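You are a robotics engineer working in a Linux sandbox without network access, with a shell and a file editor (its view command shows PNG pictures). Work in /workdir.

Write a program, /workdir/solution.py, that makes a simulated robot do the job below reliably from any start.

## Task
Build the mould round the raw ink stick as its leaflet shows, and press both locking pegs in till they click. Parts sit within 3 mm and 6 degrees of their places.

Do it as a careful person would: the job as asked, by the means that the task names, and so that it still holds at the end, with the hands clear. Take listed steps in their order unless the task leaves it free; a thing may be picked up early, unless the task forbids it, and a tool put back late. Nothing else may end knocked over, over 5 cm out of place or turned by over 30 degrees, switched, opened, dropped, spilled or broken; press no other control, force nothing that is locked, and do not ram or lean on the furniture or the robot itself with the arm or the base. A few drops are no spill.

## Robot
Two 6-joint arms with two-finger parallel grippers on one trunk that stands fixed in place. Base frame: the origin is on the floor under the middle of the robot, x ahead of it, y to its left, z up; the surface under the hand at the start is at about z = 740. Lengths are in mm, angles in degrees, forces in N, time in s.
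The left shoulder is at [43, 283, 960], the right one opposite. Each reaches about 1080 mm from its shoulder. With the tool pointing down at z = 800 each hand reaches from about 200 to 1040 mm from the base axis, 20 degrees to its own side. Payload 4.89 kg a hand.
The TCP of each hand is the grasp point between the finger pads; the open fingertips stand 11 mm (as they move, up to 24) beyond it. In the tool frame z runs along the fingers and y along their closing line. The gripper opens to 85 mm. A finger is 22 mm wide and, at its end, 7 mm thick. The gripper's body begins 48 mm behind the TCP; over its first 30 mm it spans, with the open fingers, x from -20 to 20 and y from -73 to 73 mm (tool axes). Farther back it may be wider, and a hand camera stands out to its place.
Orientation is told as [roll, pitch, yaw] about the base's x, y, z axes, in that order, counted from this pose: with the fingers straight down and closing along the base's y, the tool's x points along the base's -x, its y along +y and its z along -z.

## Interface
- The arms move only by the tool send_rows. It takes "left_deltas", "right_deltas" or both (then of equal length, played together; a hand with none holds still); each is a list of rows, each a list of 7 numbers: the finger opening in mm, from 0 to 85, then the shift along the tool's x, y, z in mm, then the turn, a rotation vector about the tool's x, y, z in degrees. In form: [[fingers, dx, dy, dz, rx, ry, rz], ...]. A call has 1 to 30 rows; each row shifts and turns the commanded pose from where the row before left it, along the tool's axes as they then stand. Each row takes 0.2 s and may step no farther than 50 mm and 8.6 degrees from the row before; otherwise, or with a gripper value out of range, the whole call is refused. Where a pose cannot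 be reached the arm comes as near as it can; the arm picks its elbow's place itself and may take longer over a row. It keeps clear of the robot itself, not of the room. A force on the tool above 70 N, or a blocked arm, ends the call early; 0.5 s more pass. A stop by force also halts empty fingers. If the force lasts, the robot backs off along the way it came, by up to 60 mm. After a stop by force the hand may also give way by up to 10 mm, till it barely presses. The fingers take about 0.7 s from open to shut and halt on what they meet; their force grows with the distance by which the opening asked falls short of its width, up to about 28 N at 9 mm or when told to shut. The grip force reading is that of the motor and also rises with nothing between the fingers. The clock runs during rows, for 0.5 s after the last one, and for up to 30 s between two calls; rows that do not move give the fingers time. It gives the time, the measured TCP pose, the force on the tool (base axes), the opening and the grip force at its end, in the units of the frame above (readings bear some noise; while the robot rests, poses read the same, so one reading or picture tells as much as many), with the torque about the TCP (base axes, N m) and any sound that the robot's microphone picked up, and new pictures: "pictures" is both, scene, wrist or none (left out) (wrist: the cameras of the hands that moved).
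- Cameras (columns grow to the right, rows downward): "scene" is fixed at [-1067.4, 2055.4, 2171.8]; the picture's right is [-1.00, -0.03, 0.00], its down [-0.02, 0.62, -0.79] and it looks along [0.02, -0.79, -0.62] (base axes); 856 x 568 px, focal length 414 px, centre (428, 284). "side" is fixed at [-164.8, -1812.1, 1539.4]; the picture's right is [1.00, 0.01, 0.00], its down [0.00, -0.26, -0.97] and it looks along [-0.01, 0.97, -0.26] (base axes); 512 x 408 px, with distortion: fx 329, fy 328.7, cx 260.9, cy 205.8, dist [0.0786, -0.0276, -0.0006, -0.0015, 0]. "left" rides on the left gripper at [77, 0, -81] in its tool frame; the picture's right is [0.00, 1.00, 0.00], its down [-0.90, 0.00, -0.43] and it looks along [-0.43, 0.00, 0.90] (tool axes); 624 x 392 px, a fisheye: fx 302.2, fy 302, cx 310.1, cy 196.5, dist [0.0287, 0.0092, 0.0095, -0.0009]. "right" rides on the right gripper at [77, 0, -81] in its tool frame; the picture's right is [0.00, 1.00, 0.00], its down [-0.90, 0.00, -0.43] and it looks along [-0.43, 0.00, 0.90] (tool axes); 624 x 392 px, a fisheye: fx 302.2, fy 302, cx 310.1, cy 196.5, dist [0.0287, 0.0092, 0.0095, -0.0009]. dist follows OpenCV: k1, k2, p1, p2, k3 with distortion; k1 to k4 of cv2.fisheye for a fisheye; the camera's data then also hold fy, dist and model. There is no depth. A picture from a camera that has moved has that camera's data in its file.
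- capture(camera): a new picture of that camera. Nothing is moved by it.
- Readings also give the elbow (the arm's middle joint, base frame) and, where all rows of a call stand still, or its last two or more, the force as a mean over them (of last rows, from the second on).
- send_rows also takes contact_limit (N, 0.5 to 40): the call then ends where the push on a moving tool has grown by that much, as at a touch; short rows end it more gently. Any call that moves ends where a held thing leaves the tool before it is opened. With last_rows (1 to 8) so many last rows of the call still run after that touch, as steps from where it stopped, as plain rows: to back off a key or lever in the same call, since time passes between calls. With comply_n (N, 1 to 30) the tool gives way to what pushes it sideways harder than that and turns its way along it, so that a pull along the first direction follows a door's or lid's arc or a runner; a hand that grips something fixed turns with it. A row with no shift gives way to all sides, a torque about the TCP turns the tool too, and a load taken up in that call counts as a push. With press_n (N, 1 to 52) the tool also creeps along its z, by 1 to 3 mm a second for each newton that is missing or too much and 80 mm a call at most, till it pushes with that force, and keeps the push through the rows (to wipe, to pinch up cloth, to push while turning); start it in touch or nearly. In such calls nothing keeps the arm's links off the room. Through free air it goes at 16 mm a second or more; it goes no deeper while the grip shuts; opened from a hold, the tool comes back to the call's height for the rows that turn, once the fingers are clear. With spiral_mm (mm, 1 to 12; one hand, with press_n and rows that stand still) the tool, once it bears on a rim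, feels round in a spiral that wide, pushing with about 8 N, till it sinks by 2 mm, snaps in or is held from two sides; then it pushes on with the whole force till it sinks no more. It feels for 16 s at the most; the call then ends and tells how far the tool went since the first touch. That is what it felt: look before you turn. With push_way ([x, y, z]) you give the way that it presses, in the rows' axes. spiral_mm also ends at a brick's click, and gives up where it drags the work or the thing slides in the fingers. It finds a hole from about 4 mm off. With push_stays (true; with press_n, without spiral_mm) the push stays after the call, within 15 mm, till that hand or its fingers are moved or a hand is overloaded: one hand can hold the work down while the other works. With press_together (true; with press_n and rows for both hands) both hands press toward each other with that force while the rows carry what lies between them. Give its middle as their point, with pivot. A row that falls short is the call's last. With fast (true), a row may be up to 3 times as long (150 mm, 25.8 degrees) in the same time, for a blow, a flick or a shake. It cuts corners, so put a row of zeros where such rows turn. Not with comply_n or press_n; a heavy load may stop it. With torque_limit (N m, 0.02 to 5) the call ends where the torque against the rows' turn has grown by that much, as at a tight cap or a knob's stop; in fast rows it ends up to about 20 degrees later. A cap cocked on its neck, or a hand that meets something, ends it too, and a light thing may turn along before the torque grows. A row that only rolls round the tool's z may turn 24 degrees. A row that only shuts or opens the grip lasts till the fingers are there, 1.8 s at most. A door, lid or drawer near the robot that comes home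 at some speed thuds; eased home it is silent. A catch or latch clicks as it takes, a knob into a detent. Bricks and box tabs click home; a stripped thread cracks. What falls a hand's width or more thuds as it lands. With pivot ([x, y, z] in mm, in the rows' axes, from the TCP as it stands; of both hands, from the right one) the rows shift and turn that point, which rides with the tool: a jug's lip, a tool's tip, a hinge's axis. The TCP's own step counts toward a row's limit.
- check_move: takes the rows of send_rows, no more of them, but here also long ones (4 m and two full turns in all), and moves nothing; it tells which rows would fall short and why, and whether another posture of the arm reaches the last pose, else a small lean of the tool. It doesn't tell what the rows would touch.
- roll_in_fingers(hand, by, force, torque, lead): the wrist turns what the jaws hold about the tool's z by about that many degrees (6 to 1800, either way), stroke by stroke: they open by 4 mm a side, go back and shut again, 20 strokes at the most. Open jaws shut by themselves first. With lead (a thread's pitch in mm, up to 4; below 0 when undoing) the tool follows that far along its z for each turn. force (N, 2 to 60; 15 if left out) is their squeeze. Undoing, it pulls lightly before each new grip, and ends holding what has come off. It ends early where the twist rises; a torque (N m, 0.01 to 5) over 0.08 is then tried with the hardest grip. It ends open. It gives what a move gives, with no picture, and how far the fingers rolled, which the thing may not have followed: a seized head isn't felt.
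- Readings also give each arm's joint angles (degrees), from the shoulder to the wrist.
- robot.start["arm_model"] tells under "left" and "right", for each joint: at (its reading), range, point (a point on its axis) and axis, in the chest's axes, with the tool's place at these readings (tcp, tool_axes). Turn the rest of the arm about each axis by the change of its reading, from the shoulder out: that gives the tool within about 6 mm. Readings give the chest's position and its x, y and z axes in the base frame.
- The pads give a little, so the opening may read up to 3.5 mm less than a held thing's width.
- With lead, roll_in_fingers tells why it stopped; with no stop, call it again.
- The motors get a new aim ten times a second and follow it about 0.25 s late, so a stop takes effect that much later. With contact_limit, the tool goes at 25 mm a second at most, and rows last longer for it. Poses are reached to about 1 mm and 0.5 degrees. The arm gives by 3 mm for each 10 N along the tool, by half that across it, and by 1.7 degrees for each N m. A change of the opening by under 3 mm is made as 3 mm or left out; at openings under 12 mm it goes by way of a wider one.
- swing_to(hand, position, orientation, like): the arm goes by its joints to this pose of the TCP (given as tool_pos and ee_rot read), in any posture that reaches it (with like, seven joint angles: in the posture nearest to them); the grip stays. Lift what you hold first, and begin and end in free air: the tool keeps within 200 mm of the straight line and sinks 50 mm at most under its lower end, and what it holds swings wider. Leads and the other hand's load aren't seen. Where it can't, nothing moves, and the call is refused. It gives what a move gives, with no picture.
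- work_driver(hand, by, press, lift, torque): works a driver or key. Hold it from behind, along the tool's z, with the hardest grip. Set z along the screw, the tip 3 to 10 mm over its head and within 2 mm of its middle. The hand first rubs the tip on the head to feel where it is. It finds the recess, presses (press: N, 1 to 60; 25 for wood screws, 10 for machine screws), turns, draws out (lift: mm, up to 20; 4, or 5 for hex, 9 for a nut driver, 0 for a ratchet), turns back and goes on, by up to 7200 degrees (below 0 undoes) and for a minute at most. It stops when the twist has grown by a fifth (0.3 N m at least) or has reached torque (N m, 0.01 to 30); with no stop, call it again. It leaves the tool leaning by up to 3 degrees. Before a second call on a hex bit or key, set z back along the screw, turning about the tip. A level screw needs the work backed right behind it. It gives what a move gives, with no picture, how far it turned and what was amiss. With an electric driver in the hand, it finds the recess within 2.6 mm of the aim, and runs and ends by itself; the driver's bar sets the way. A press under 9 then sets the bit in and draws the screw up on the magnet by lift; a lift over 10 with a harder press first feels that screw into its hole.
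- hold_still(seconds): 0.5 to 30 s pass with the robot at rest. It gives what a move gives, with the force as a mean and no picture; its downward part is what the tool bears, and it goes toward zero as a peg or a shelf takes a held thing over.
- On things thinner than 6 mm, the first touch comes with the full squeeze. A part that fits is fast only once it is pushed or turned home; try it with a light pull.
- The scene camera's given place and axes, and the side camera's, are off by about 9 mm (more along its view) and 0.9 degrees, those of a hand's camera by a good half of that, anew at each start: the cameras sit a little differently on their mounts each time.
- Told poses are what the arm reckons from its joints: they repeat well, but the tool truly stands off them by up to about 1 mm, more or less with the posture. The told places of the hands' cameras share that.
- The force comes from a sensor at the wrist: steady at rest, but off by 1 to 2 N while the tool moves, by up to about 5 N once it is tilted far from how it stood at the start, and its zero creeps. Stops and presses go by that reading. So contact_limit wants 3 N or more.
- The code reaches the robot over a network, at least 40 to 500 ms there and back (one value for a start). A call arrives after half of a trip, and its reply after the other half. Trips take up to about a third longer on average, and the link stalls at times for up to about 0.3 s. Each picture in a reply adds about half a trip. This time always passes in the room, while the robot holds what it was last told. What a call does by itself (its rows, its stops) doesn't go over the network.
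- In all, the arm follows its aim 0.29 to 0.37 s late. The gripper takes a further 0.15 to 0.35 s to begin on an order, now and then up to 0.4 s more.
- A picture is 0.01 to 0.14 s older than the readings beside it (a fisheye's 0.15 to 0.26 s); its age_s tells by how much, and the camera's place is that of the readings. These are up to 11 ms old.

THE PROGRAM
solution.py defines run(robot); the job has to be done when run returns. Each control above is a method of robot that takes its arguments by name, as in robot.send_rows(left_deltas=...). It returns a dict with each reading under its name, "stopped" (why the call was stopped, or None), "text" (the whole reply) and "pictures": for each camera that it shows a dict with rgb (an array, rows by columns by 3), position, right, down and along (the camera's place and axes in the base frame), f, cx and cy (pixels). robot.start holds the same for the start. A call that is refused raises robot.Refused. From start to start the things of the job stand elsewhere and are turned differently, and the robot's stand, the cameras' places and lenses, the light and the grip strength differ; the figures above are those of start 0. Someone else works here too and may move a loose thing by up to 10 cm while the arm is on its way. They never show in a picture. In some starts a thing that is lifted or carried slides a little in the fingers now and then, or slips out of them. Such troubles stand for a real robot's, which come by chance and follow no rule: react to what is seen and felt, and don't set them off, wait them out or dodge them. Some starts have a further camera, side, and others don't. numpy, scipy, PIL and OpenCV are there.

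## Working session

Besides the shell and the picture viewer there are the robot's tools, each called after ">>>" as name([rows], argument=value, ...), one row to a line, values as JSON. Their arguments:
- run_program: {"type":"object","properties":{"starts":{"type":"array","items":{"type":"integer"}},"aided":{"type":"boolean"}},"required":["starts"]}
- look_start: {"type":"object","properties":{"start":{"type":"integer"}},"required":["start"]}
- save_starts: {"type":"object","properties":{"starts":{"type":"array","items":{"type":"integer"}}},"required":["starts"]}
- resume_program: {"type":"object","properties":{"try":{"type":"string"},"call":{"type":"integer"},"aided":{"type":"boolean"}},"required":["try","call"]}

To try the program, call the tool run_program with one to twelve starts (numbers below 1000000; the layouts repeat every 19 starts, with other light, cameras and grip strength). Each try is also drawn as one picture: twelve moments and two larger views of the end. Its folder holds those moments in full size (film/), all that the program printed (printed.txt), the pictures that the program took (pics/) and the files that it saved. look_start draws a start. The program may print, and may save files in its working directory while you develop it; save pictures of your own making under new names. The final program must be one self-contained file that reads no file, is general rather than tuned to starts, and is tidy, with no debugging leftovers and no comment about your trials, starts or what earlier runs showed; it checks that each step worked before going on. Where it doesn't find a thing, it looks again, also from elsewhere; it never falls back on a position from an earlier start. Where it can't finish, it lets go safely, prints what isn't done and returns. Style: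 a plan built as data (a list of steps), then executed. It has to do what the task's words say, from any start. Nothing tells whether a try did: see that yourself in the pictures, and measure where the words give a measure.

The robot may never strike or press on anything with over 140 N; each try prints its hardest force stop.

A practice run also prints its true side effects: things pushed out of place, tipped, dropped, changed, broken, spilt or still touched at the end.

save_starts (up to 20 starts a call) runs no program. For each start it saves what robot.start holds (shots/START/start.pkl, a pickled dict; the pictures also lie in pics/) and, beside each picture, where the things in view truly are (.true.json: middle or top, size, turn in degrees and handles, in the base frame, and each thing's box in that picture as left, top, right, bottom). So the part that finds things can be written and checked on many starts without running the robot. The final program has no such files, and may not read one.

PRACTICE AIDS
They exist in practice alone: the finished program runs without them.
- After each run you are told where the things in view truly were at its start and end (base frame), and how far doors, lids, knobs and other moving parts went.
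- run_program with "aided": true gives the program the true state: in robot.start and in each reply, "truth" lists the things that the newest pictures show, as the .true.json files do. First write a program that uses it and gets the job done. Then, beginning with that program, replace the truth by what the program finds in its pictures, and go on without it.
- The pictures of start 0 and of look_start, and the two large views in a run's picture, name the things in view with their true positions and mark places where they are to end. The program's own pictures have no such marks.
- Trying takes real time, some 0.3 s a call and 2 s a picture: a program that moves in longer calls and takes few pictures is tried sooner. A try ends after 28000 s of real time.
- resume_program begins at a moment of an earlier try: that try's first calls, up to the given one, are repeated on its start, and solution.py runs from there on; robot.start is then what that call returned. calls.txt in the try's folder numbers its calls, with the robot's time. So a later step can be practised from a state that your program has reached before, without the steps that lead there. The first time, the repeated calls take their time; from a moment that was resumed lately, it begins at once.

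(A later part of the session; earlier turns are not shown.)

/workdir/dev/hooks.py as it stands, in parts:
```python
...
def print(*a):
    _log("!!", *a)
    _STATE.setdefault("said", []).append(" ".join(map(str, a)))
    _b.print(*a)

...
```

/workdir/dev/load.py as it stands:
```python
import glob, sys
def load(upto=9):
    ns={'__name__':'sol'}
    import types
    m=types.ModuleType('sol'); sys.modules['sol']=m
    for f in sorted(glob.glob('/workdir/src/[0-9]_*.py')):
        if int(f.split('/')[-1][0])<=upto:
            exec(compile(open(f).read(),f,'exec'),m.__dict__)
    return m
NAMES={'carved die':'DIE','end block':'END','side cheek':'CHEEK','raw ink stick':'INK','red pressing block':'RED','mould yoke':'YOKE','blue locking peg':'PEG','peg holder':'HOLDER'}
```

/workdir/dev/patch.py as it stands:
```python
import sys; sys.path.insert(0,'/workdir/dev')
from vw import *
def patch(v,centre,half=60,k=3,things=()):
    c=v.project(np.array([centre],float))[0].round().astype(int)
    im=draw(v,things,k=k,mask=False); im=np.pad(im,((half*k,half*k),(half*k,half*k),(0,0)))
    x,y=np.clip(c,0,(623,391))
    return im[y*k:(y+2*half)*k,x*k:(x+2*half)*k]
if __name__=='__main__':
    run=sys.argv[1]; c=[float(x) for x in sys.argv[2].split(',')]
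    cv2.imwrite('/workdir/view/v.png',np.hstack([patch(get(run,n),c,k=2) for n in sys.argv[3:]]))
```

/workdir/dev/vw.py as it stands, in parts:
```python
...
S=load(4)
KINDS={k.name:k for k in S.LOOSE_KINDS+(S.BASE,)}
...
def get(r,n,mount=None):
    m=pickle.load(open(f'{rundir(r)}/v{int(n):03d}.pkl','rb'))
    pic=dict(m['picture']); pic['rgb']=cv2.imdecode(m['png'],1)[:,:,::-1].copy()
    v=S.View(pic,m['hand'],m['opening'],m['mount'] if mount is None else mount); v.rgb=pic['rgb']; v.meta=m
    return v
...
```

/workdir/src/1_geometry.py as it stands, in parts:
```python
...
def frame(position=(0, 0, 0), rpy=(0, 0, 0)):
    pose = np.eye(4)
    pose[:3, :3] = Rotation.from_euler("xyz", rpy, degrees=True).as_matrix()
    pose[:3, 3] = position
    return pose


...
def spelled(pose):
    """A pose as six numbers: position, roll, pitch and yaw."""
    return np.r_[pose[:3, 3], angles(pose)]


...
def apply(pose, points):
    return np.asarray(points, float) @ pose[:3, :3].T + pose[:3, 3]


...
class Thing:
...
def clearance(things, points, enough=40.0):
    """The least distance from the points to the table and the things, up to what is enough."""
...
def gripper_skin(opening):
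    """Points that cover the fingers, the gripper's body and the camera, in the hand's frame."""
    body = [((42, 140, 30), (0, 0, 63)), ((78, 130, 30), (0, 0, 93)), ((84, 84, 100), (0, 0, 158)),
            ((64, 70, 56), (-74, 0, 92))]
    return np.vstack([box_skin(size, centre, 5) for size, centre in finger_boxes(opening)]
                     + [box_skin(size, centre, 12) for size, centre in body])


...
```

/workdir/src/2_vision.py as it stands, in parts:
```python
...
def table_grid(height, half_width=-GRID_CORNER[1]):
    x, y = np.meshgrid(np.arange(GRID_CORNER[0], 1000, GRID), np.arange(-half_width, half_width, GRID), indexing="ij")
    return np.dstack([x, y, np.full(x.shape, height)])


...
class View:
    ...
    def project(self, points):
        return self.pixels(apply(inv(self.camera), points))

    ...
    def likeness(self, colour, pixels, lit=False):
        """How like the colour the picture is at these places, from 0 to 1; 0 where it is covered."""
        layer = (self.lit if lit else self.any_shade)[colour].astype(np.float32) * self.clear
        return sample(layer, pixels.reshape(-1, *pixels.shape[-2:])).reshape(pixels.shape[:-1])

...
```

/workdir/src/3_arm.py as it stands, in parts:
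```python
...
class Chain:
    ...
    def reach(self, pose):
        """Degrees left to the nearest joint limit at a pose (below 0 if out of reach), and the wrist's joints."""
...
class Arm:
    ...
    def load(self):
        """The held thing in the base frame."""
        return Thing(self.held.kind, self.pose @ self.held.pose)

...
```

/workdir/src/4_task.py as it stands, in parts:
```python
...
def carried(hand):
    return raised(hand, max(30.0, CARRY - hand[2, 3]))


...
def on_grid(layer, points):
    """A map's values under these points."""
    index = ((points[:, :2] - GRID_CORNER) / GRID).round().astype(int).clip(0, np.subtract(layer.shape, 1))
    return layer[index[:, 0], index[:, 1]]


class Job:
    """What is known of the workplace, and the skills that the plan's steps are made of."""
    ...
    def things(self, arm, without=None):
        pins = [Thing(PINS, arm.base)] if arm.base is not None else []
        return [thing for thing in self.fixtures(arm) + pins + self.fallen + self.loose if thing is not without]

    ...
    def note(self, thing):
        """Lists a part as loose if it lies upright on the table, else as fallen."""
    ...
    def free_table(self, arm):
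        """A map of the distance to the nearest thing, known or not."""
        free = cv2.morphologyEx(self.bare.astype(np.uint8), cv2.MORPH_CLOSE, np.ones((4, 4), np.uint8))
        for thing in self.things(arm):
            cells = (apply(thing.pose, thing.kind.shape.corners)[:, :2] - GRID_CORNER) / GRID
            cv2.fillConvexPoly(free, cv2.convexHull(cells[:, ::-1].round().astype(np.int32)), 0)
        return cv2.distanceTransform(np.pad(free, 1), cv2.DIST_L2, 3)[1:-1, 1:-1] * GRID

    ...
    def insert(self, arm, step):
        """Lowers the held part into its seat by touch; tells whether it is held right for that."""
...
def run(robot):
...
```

```bash
cd /workdir && cat > dev/lg.sh <<'E'
#!/bin/bash
# lg.sh run_start [extra exclusion]
grep -v "  stock\|  sight\|  base\|  approach\|  view\|  grip\|  calibrated\|  leaflets${2:+\\|$2}" /workdir/runs/$1/log.txt | sed -e 's/\.0\([],)]\)/\1/g' -e 's/-0\([],]\)/0\1/g' -e 's/, /,/g' -e "s/'contact_limit': //" -e 's/view//g'
E
dev/lg.sh 011_start1 "hyp\|  held\|TRUE in\|  send\|measure take\|line_up\|taken\|> note\|> recover" | cut -c1-210 | head -90
```

```text
> fit [lay the carved die on its pins]
> take [left,carved die:0.89@[616.8,248.7,746.1,0,0,112.9],grasp(w24.0 m0 c0 [0,0,20.8,0,0,180])]
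  SABOTAGE at [696.6,-99.1,885.3,2.3,-0.3,89.5] 1
!! lay the carved die on its pins: test drop of the carved die
> hunt [carved die:1.00@[695.8,-98.9,865,-2.3,0.3,-90.5]]
  located carved die:0.90@[597.2,-94.2,746.5,-0.4,0,-76.9] in [20,21,22,23,24] (3s) TRUE [((597,-95,746),103,0)]
> re [[20,21,22,23,24]]
> fit [lay the carved die on its pins]
> take [left,carved die:0.90@[597.3,-94.8,746.1,0,0,103.1],grasp(w24.0 m0 c0 [0,0,20.8,0,0,180])]
  SABOTAGE at [598.5,-94.9,885.3,5.5,2.2,-75.3] 0.01
!! lay the carved die on its pins: test drop of the carved die
> hunt [carved die:1.00@[600.2,-93.4,864.6,-5.5,-2.2,104.7]]
  located carved die:0.97@[602.5,-90.7,746.6,0,-0.1,-66.7] in [27,28,29,30,31] (3s) TRUE [((602,-91,746),114,0)]
> re [[27,28,29,30,31]]
> fit [lay the carved die on its pins]
> take [left,carved die:0.90@[602.8,-91,746.1,0,0,113.3],grasp(w24.0 m0 c0 [0,0,20.8,0,0,180])]
  measure fit carved die:0.90@[697.5,-99.4,766.7,0.1,-0.1,89.9] from [697.3,-99.3,766.3,-0.1,0,89.9]
> fit [set the first end block]
> take [left,end block:1.00@[601.1,28.8,754,0,0,23.5],grasp(w24.0 m0 c0 [0,0,28.8,0,0,-90])]
  measure fit end block:0.78@[697.6,-152.3,773.9,0,0.2,89.9] from [697.3,-152.4,774.4,-0.1,0,89.9]
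> fit [set the second end block]
> take [left,end block:1.00@[506.3,217.2,753.9,0,0,26.1],grasp(w24.0 m0 c0 [0,0,28.8,0,0,-90])]
  SABOTAGE at [659.9,5.7,884.7,4.6,7.9,59.6] 0.8
!! set the second end block: test drop of the end block
> hunt [end block:1.00@[655.9,3.5,856,7.9,-4.6,149]]
  located end block:0.95@[621.7,-40.2,754.7,-179.7,-0.7,129.6] in [44,45,46,47,48] (4s) TRUE [((622,-41,754),-141,180),((697,-153,774),0,0)]
> re [[44,45,46,47,48]]
  reed carved die:0.91@[697.2,-99.6,766.7,-0.1,-0.1,90] from [697.2,-99.5,766.4,0,0,89.9]
  reed end block:0.56@[697.1,-152.6,774.6,0.3,-1.1,90.9] from [697.1,-152.5,774.4,0,0,89.9]
  located end block:0.56@[697.1,-152.6,774.6,178.9,-0.3,-179.1] in [44,45,46,47,48] (4s) TRUE [((622,-41,754),-141,180),((697,-153,774),0,0)]
> fit [set the second end block]
> take [left,end block:1.00@[621.6,-40.6,754,0,0,39.1],grasp(w24.0 m0 c0 [0,0,28.8,0,0,180])]
  measure fit end block:0.30@[697.6,-46.4,774.2,0.1,0,90] from [697.3,-46.4,774.3,-0.1,0,90]
> re [[54,55,56,57,58]]
  reed carved die:0.95@[697.5,-99.3,766.8,-0.1,-0.1,90] from [697.2,-99.5,766.4,0,0,89.9]
  reed end block:0.76@[697.3,-152.6,774.7,0.4,0,89.9] from [697.1,-152.5,774.4,0,0,89.9]
  reed end block:0.67@[697.5,-46.7,775,0.4,0.4,90] from [697.3,-46.5,774.4,0,0,89.9]
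> fit [set the first side cheek]
> take [left,side cheek:1.00@[550.1,-143.5,754.1,0,0,175.2],grasp(w16.0 m0 c0 [0,0,26.1,0,0,180])]
  measure fit side cheek:1.00@[718.1,-99,774.9,-0.1,0.3,89.8] from [718.1,-99.3,774.4,-0.1,0,89.8]
> fit [set the second side cheek]
> take [right,side cheek:1.00@[718.5,-296.6,754.2,0,0,1.8],grasp(w16.0 m0 c0 [0,0,26.1,0,0,0])]
  SABOTAGE at [719,-297,884.7,3.5,-0.8,2] 0
!! set the second side cheek: test drop of the side cheek
> hunt [side cheek:1.00@[719,-295.4,858.7,3.5,-0.8,2]]
  located side cheek:0.97@[720.6,-299.9,754.5,-179.7,0,-12.8] in [66,67,68,69,70] (4s) TRUE [((719,-299,754),-13,0),((718,-100,774),-90,0)]
> fit [set the second side cheek]
> take [right,side cheek:1.00@[720.7,-299.8,754.2,0,0,167.2],grasp(w16.0 m0 c0 [0,0,26.1,0,0,180])]
  measure fit side cheek:1.00@[677.6,-100.9,775.1,-0.1,0.2,89.6] from [677.4,-101.1,774.3,-0.1,0,90]
> fit [put in the ink stick]
> take [right,ink stick:0.96@[766.1,-11.8,746,0,0,103.9],grasp(w77.0 m1 c10 [0,0,10.8,0,0,-90])]
  SABOTAGE at [703,-94.3,885.2,-6.4,-3.5,0.7] 0.93
!! put in the ink stick: test drop of the ink stick
> hunt [ink stick:1.00@[703.8,-95.5,874,-3.5,6.4,90.3]]
  located ink stick:0.59@[695.8,-102.6,786.4,134.9,0.2,-90] in [78,79,80,81,82] (3s) TRUE [((693,-98,783),90,115)]
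> re [[78,79,80,81,82]]
  reed carved die:-0.17@[699.6,-101.6,765.5,-13.8,-0.3,90] from [698.4,-101,766.3,-0.1,-0.1,90]
  located carved die:0.00@[0,0,0,180,0,0] in [78,79,80,81,82] (1s) TRUE [((697,-100,766),-90,0)]
  reed end block:0.58@[699.1,-154.2,774.5,-1.7,-0.6,90.2] from [698.3,-154,774.2,-0.1,-0.1,90]
  located end block:0.63@[698.4,-154.4,776.2,-91.9,-0.2,-91.5] in [78,79,80,81,82] (4s) TRUE [((697,-47,774),88,180),((697,-153,774),0,0)]
  reed end block:0.58@[699.2,-48,774.5,-4,0,89.4] from [698.4,-48,774.3,-0.1,-0.1,90]
  located end block:0.62@[698.5,-47.9,776.2,-87.9,0.4,89.9] in [78,79,80,81,82] (4s) TRUE [((697,-47,774),88,180),((697,-153,774),0,0)]
  reed side cheek:0.94@[719.4,-100.9,774.5,0.1,0,90] from [719.3,-101,774.3,-0.1,-0.1,90]
  reed side cheek:0.83@[677.4,-100.8,774.5,-0.9,0,89.9] from [677.5,-101,774.2,-0.1,-0.1,90]
> fit [set the first end block]
!! set the first end block: the fingers cannot get at the end block
> hunt [end block:1.00@[724.6,-39.3,883,0,-15,-110.2]]
  located end block:-0.06@[666.3,-25.6,773.5,-152.6,-77.9,93.3] in [83,84,85,86,87] (4s) TRUE [((697,-47,774),88,180),((697,-153,774),0,0)]
> re [[83,84,85,86,87]]
  reed carved die:0.00@[697.7,-101.1,768.6,-6.2,-0.1,90] from [698.4,-101,766.3,-0.1,-0.1,90]
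  located carved die:0.00@[0,0,0,180,0,0] in [83,84,85,86,87] (1s) TRUE [((697,-100,766),-90,0)]
  reed side cheek:0.90@[719.3,-100.8,774.5,0,0.1,89.9] from [719.3,-101,774.3,-0.1,-0.1,90]
  reed side cheek:0.84@[677.3,-100.8,774.5,-0.6,0.1,89.9] from [677.5,-101,774.2,-0.1,-0.1,90]
> fit [set the first end block]
!! set the first end block: the fingers cannot get at the end block
> hunt [end block:1.00@[745.4,17.1,883.4,0,-15.2,-110.1]]
  located end block:0.13@[666.2,-24.5,775.8,-89.3,2.2,90.4] in [88,89,90,91,92] (4s) TRUE [((697,-47,774),88,180),((697,-153,774),0,0)]
> re [[88,89,90,91,92]]
  reed carved die:-0.05@[700.6,-99.3,766.9,-0.4,1.5,88.9] from [698.4,-101,766.3,-0.1,-0.1,90]
  located carved die:0.00@[0,0,0,180,0,0] in [88,89,90,91,92] (1s) TRUE [((697,-100,766),-90,0)]
  reed side cheek:0.91@[719.3,-101,774.6,0.2,0,90] from [719.3,-101,774.3,-0.1,-0.1,90]
  reed side cheek:0.81@[677.4,-101,774.6,-0.5,0,89.9] from [677.5,-101,774.2,-0.1,-0.1,90]
> fit [set the first end block]
!! set the first end block: the fingers cannot get at the end block
!! Not done: set the first end block; set the second end block; put in the ink stick; put in the pressing block; lay the yoke on the posts; stick the first peg in; press the first peg home; stick the second peg
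```

```bash
cd /workdir && dev/lg.sh 011_start6 "hyp\|  held\|TRUE in\|  send\|line_up\|taken\|> recover" | cut -c1-210 | sed -n '1,75p'
```

```text
> fit [lay the carved die on its pins]
> take [left,carved die:0.88@[664,304,746,0,0,136],grasp(w24.0 m0 c0 [0,0,20.8,0,0,180])]
  measure take carved die:0.98@[664,304.1,745.8,0,0,136] from [664,304,746,0,0,136]
  SABOTAGE at [796.7,50.5,884.9,-7,-0.7,-90] 1
!! lay the carved die on its pins: test drop of the carved die
> hunt [carved die:1.00@[794.1,50.2,863.3,7,0.7,90]]
  located carved die:0.91@[729.1,43.7,751.2,-88.9,0.1,100.6] in [20,21,22,23,24] (4s) TRUE [((730,43,752),100,90)]
> note [carved die:0.91@[729.1,43.7,751.2,-88.9,0.1,100.6]]
> re [[20,21,22,23,24]]
> fit [lay the carved die on its pins]
> take [left,carved die:0.91@[729.1,43.7,751.2,-88.9,0.1,100.6],grasp(w80.0 m2 c27 [0,-20.2,-4,0,90,0])]
  measure take carved die:0.82@[729,43.8,751.2,-88.9,0.1,100.3] from [729.1,43.7,751.2,-88.9,0.1,100.6]
> set_down [left,lay the carved die on its pins]
> note [carved die:1.00@[660,380,752,-90,0,0]]
> take [left,carved die:1.00@[660,380,752,-90,0,0],grasp(w80.0 m1 c23 [0,-9.4,13.1,0,-25,90])]
  measure take carved die:0.94@[660,379.8,751.7,-90,0,0.2] from [660,380,752,-90,0,0]
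> set_down [left,lay the carved die on its pins]
  SABOTAGE at [665.1,389.8,885.9,-18.4,-15.6,-105.2] 0.93
!! lay the carved die on its pins: test drop of the carved die
> hunt [carved die:1.00@[658,383.6,871.7,-8.6,-17.7,159.7]]
  located carved die:0.95@[658.1,396.5,745.5,-179.9,0,48.5] in [28,29,30,31,32] (2s) TRUE [((659,396,746),-132,180)]
> note [carved die:0.95@[658.1,396.5,745.5,-179.9,0,48.5]]
> fit [lay the carved die on its pins]
> take [left,carved die:0.95@[658.1,396.5,745.5,-179.9,0,48.5],grasp(w24.0 m2 c7 [-10,0,-23,180,25,0])]
  measure take carved die:0.99@[658,396.5,745.5,-179.9,-0.1,48.4] from [658.1,396.5,745.5,-179.9,0,48.5]
> set_down [left,lay the carved die on its pins]
  SABOTAGE at [654.2,385.1,886.1,4.6,-10,33.7] 0.14
!! lay the carved die on its pins: test drop of the carved die
> hunt [carved die:1.00@[656.1,388.8,860.5,-175.3,14.9,35.7]]
  located carved die:0.98@[660.6,383.9,745.4,-180,0,-113.7] in [34,35,36,37,38] (2s) TRUE [((661,383,746),-114,180)]
> note [carved die:0.98@[660.6,383.9,745.4,-180,0,-113.7]]
> fit [lay the carved die on its pins]
> take [left,carved die:0.98@[660.6,383.9,745.4,-180,0,-113.7],grasp(w24.0 m2 c7 [-10,0,-23,180,25,0])]
  measure take carved die:1.00@[660.6,383.6,745.4,-180,0,-113.7] from [660.6,383.9,745.4,-180,0,-113.7]
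> set_down [left,lay the carved die on its pins]
> note [carved die:1.00@[660,380,780,0,90,-150]]
> take [left,carved die:1.00@[660,380,780,0,90,-150],grasp(w24.0 m1 c14 [-44.8,0,20.8,0,45,180])]
  measure take carved die:0.99@[660.5,380.7,779.6,-90.2,90,119.1] from [660,380,780,0,90,-150]
> set_down [left,lay the carved die on its pins]
> note [carved die:1.00@[660,380,746,0,0,90]]
> take [left,carved die:0.98@[659.7,380.3,746,0,0,90.6],grasp(w24.0 m0 c0 [0,0,20.8,0,0,180])]
  measure take carved die:1.00@[659.7,380.3,745.7,0,0,90.6] from [659.7,380.3,746,0,0,90.6]
  measure fit carved die:0.88@[796.9,50.8,765,0.1,-0.3,89.9] from [796.7,50.5,764.6,0,0,90]
> fit [set the first end block]
> take [left,end block:1.00@[768.7,338.6,753.9,0,0,35.3],grasp(w24.0 m0 c0 [0,0,28.8,0,0,90])]
  measure take end block:1.00@[768.2,338.5,753.7,0,0,35] from [768.7,338.6,753.9,0,0,35.3]
  SABOTAGE at [779,204.6,884.9,-12.3,0.3,111.1] 0.39
!! set the first end block: test drop of the end block
> hunt [end block:1.00@[785,206.4,856.4,-0.3,-12.3,21.2]]
  located end block:0.90@[822.1,201,751.3,8.5,-89.7,-77.5] in [50,51,52,53,54] (4s) TRUE [((853,312,754),-55,0),((822,200,752),21,90)]
> note [end block:0.90@[822.1,201,751.3,8.5,-89.7,-77.5]]
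> re [[50,51,52,53,54]]
  reed carved die:0.93@[797,51.3,764.9,-0.1,-0.2,90] from [796.7,50.9,764.5,0,0,90.1]
> fit [set the first end block]
> take [left,end block:0.90@[822.1,201,751.3,8.5,-89.7,-77.5],grasp(w28.0 m2 c1 [24.3,1.9,0,90,0,115])]
  measure take end block:1.00@[822.2,201,751.2,7.9,-89.7,-76.8] from [822.1,201,751.3,8.5,-89.7,-77.5]
> set_down [left,set the first end block]
> note [end block:1.00@[660,340,752,0,-90,0]]
> take [left,end block:1.00@[660,340,752,0,-90,0],grasp(w24.0 m1 c0 [27,0,10,0,65,0])]
  measure take end block:1.00@[659.3,338.5,751.7,89,-90,-88.7] from [660,340,752,0,-90,0]
> set_down [left,set the first end block]
  SABOTAGE at [684.3,354.1,885.3,-12.9,55.6,30.1] 1
!! set the first end block: test drop of the end block
> hunt [end block:1.00@[665.6,335.6,871.6,-7.3,-8.7,41.9]]
  located end block:0.92@[732.8,383.7,753.4,179.8,-0.3,130.6] in [58,59,60,61,62] (3s) TRUE [((853,312,754),-55,0),((733,383,754),131,180)]
> note [end block:0.92@[732.8,383.7,753.4,179.8,-0.3,130.6]]
> fit [set the first end block]
> take [left,end block:1.00@[852.2,312.6,753.9,0,0,35],grasp(w24.0 m0 c0 [0,0,28.8,0,0,90])]
  measure take end block:0.99@[852.2,312.6,753.8,0,0,35.2] from [852.2,312.6,753.9,0,0,35]
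  SABOTAGE at [810.4,74.5,885.5,-10,-0.8,98.7] 0.76
!! set the first end block: test drop of the end block
> hunt [end block:1.00@[815.3,75.3,857.4,0.8,-10,8.6]]
  located end block:0.92@[859.7,91.5,751.1,45.5,-89.4,-46.5] in [65,66,67,68,69] (4s) TRUE [((733,383,754),131,180),((860,90,752),-91,90)]
> note [end block:0.92@[859.7,91.5,751.1,45.5,-89.4,-46.5]]
> re [[65,66,67,68,69]]
```

```bash
cd /workdir && dev/lg.sh 011_start6 "line_up\|> recover\|TRUE in" | awk '/860,90,752/{f=1} f' | cut -c1-200 | sed -n '4,52p'
```

```text
  reed carved die:0.90@[796.9,51.3,765.2,-0.1,0,89.9] from [796.7,50.9,764.5,0,0,90.1]
> fit [set the first end block]
> take [left,end block:0.92@[859.7,91.5,751.1,45.5,-89.4,-46.5],grasp(w24.0 m1 c7 [29,0,10,0,65,0])]
  measure take end block:0.95@[859.8,91.4,751,45.7,-89.4,-46.7] from [859.7,91.5,751.1,45.5,-89.4,-46.5]
  send t=842.8 {7} -> None [] at [849.9,91.2,780,0.4,-24.5,-1.3] aimz 780.2 F [0.1,0.7,-0.5] open 32.9
  taken end block:1.00@[-3.1,0,-30.6,0,-65,0]
> set_down [left,set the first end block]
  hyp ['1.00 [-2.6,0.4,-30.5,0,-65,0]','0.88 [-2,0.4,-31.3,0,-65,0]','0.75 [-2,0.4,-31.3,0,-65.1,0]']
  held end block:1.00@[-2.6,0.4,-30.5,0,-65,0]
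  send t=862.9 {5} -> None [] at [609.2,219.7,780.3,0.1,-25.1,-0.3] aimz 778.8 F [0.1,0.2,5.5] open 24.1
> note [end block:1.00@[620,220,752,0,-90,0]]
> take [left,end block:1.00@[620,220,752,0,-90,0],grasp(w24.0 m1 c0 [27,0,10,0,65,0])]
  measure take end block:1.00@[620.1,220.1,751.8,123.2,-90,-123.4] from [620,220,752,0,-90,0]
  send t=877.5 {7} -> None [] at [610.5,220.3,778.9,0.1,-25.1,-0.2] aimz 778.8 F [0.9,0.2,0.4] open 32.9
  taken end block:1.00@[-2.8,0,-28.9,0,-65,0]
> set_down [left,set the first end block]
  hyp ['1.00 [-2.9,0.4,-28.9,0,-65,-0.1]','0.88 [-2,0.4,-30.4,0,-65,-0.1]','0.75 [-2.4,0.4,-29.8,0,-64.5,-0.1]']
  held end block:1.00@[-2.9,0.4,-28.9,0,-65,-0.1]
  send t=891.0 {5} -> None [] at [611.1,219.8,779,-0.4,-25.1,0.5] aimz 777.4 F [0.7,0.4,3.4] open 24.1
> note [end block:1.00@[620,220,752,0,-90,0]]
> take [left,end block:1.00@[620,220,752,0,-90,0],grasp(w24.0 m1 c0 [27,0,10,0,65,0])]
  measure take end block:0.95@[620.6,220.4,751.7,128.1,-90,-127.6] from [620,220,752,0,-90,0]
  send t=905.2 {7} -> None [] at [611.1,219.8,779.4,0.1,-25.1,0.3] aimz 778.9 F [0.6,0.2,0] open 32.9
  taken end block:1.00@[-3.1,0,-29.1,0,-65,0]
> set_down [left,set the first end block]
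  hyp ['1.00 [-3.1,0.6,-29.1,0,-65,0]','0.88 [-2.2,0.6,-30.8,0,-65,-0.1]','0.75 [-2.6,0.6,-30.2,0,-64.3,-0.1]']
  held end block:1.00@[-3.1,0.6,-29.1,0,-65,0]
  send t=918.7 {5} -> None [] at [611.2,219.7,779.5,0.1,-25.2,0.3] aimz 777.8 F [0.9,0,2.3] open 24.1
> note [end block:1.00@[620,220,752,0,-90,0]]
> take [left,end block:1.00@[620,220,752,0,-90,0],grasp(w24.0 m1 c0 [27,0,10,0,65,0])]
  measure take end block:1.00@[620.5,220.5,751.7,119.5,-90,-119.2] from [620,220,752,0,-90,0]
  send t=933.0 {7} -> None [] at [611.4,220.5,779.4,0.1,-25.1,0.3] aimz 779.0 F [1,-0.4,-0.1] open 32.9
  taken end block:1.00@[-3.4,0,-29,0,-65,0]
> set_down [left,set the first end block]
  send t=943.8 {} -> None ['heard: thud'] at [611.5,219.5,885.4,16.5,-34.1,0.1] aimz 885.3 F [-0.4,0.7,0.1] open 30.1
  SABOTAGE at [611.5,219.5,885.4,16.5,-34.1,0.1] 0.95
!! set the first end block: test drop of the end block
> hunt [end block:1.00@[624.3,227.8,860.5,126.3,-73,-118]]
  located end block:0.94@[608.1,251.4,751.5,-90.2,-0.1,-79] in [77,78,79,80,81] (5s) TRUE [((609,251,752),-79,90),((733,383,754),131,180)]
> note [end block:0.94@[608.1,251.4,751.5,-90.2,-0.1,-79]]
> fit [set the first end block]
> take [left,end block:0.94@[608.1,251.4,751.5,89.8,-0.1,-79],grasp(w24.0 m1 c0 [0,27,10,0,65,90])]
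  measure take end block:0.00@[608.1,251.4,751.5,89.8,-0.1,-79] from [608.1,251.4,751.5,89.8,-0.1,-79]
!! set the first end block: the end block does not lie as it did
> hunt [end block:0.94@[608.1,251.4,751.5,89.8,-0.1,-79]]
  located end block:0.84@[621.7,200.1,751.4,90.4,0,96.1] in [83,84,85,86,87] (4s) TRUE [((733,383,754),131,180),((622,199,752),-84,90)]
> note [end block:0.84@[621.7,200.1,751.4,90.4,0,96.1]]
> fit [set the first end block]
> take [left,end block:0.84@[621.7,200.1,751.4,89.6,0,-83.9],grasp(w24.0 m1 c0 [0,24.5,10,0,65,90])]
```

```bash
cd /workdir && python3 - <<'E'
import sys; sys.path.insert(0,'/workdir/dev')
from patch import *
a=np.hstack([patch(get('011_start1',n),(697,-100,780),half=90,k=2) for n in range(78,82)])
b=np.hstack([patch(get('011_start1',n),(697,-100,780),half=90,k=2) for n in range(54,58)])
cv2.imwrite('/workdir/view/v.png',np.vstack([a,b]))
E
```

```text
(no output)
```

View /workdir/view/v.png

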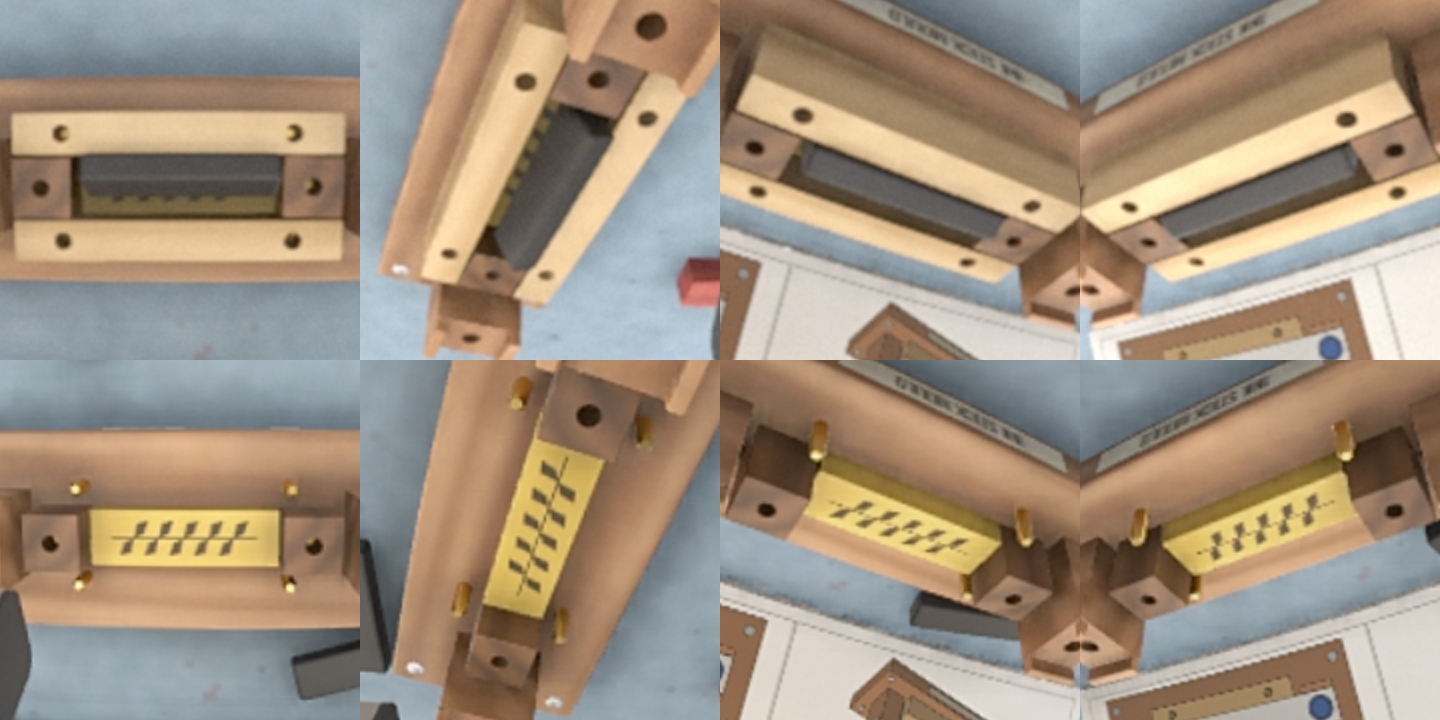

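```bash
cd /workdir && cat > dev/mkjob.py <<'E'
import sys,time; sys.path.insert(0,'/workdir/dev')
from vw import *
class R:
    Refused=RuntimeError
def mkjob(run,n,bare=True):
    st=int(run.split('start')[1]); import os
    r=R(); r.start=pickle.load(open(f'/workdir/shots/{st if os.path.exists(f"/workdir/shots/{st}") else st%19}/start.pkl','rb'))
    job=S.Job(r); v=get(run,n); m=v.meta
    for a in job.arms: a.base=m['base']
    arm=job.arm=job.arms[m['side']=='right']; arm.mount=m['mount']
    arm.reply=dict(r.start); p=S.spelled(m['hand']); arm.reply.update({f'{arm.side}_tool_pos':p[:3],f'{arm.side}_ee_rot':p[3:],f'{arm.side}_opening':m['opening']}); arm.aim=p
    job.leaflets=[S.Thing(S.LEAFLET,p) for p in m['leaflets']]
    for nme,p in m['loose']: job.note(S.Thing(KINDS[nme],p))
    fits=[s for s in S.PLAN if s.action=='fit']
    for nme,p in m['seated']:
        job.seated[min((s for s in fits if s.kind.name==nme),key=lambda s:np.linalg.norm(p[:3,3]-s.seat))]=S.Thing(KINDS[nme],p)
    if m['held']: arm.held=S.Thing(KINDS[m['held'][0]],m['held'][1]); arm.span=m['opening']
    if bare:
        for k in list(range(4))+[k for k in range(18,n,2)][-12:]:
            w=get(run,k,m['mount'] if k<2 and m['side']=='left' else None)
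            if not w.meta['held']: job.bare|=w.likeness('table',w.project(S.table_grid(S.TABLE)))>0.5
    return job,arm,v
E
grep -n "view7[0-6] " runs/011_start6/log.txt | head -3; python3 - <<'E'
import sys; sys.path.insert(0,'/workdir/dev')
from mkjob import *
job,arm,v=mkjob('011_start6',73)
free=job.free_table(arm)
cv2.imwrite('/workdir/view/v.png',np.hstack([job.bare.T[::-1]*255,np.clip(free.T[::-1]*2,0,255)]).astype(np.uint8))
grasp=np.linalg.inv(arm.held.pose); print(S.spelled(grasp).round())
skin=S.gripper_skin(32.)
for spot in [(620,220),(660,340),(560,200)]:
  for yaw in range(0,360,30):
    hand=S.frame((*spot,754),(0,0,yaw))@grasp; body=S.apply(hand,skin)
    play,w=arm.chain.reach(hand); play2,_=arm.chain.reach(S.carried(hand))
    print(spot,yaw,round(S.on_grid(free,body[body[:,2]<790]).min()),round(S.clearance(job.things(arm),body[body[:,2]>760])),round(play),round(play2),(w[:,2]-740).round())
E
```

```text
270:  view70 t=837.3 left [849.7, 91.1, 810.2, 0.4, -24.5, -1.3] open 32.9
277:  view71 t=855.1 left [609.0, 219.7, 815.3, 0.2, -25.0, -0.3] open 24.1
285:  view72 t=872.1 left [609.5, 219.6, 808.9, 0.1, -25.1, -0.2] open 32.9
[27.  0. 10. -0. 65.  0.]
(620, 220) 0 0 8 34 29 [216. 216. 126.]
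(620, 220) 30 0 9 49 52 [215. 215. 126.]
(620, 220) 60 0 10 33 33 [208. 208. 126.]
(620, 220) 90 0 20 16 16 [182. 182. 126.]
(620, 220) 120 0 20 12 12 [ 90.  90. 126.]
(620, 220) 150 0 20 14 14 [ 40.  40. 126.]
(620, 220) 180 0 20 0 0 [ 35.  35. 126.]
(620, 220) 210 0 20 26 26 [ 49.  49. 126.]
(620, 220) 240 0 9 10 10 [128. 128. 126.]
(620, 220) 270 0 9 22 22 [197. 197. 126.]
(620, 220) 300 0 9 41 41 [212. 212. 126.]
(620, 220) 330 0 -7 31 26 [216. 216. 126.]
(660, 340) 0 0 -7 23 17 [216. 216. 126.]
(660, 340) 30 0 -3 41 38 [216. 216. 126.]
(660, 340) 60 0 -7 40 40 [212. 212. 126.]
(660, 340) 90 0 5 22 22 [197. 197. 126.]
(660, 340) 120 0 20 10 10 [131. 131. 126.]
(660, 340) 150 0 20 26 26 [ 49.  49. 126.]
(660, 340) 180 0 20 -9 -9 [ 35.  35. 126.]
(660, 340) 210 0 20 14 14 [ 40.  40. 126.]
(660, 340) 240 0 20 13 13 [ 85.  85. 126.]
(660, 340) 270 0 9 15 15 [180. 180. 126.]
(660, 340) 300 0 3 33 33 [208. 208. 126.]
(660, 340) 330 0 6 32 27 [215. 215. 126.]
(560, 200) 0 0 9 48 50 [216. 216. 126.]
(560, 200) 30 0 16 51 51 [214. 214. 126.]
(560, 200) 60 0 20 33 33 [208. 208. 126.]
(560, 200) 90 0 20 16 16 [182. 182. 126.]
(560, 200) 120 0 20 12 12 [ 91.  91. 126.]
(560, 200) 150 0 20 8 13 [ 40.  40. 126.]
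(560, 200) 180 0 20 3 3 [ 36.  36. 126.]
(560, 200) 210 0 20 21 21 [ 56.  56. 126.]
(560, 200) 240 0 20 11 11 [146. 146. 126.]
(560, 200) 270 0 14 25 25 [201. 201. 126.]
(560, 200) 300 0 9 43 43 [213. 213. 126.]
(560, 200) 330 0 3 46 46 [216. 216. 126.]
```

View /workdir/view/v.png

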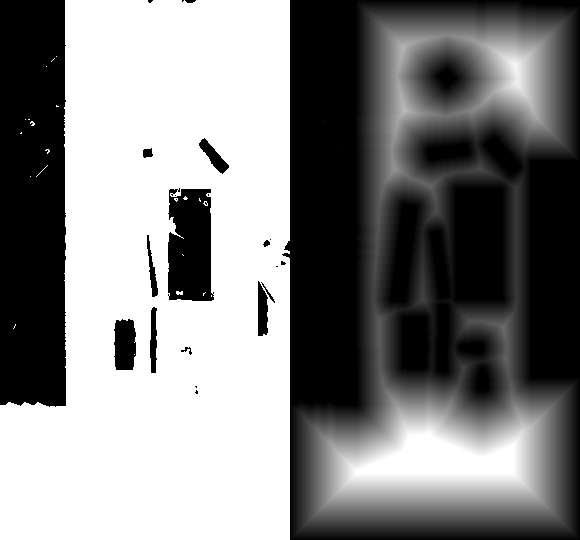

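```bash
cd /workdir && python3 dev/vw.py 011_start6 raw 0 2
```

```text
(no output)
```

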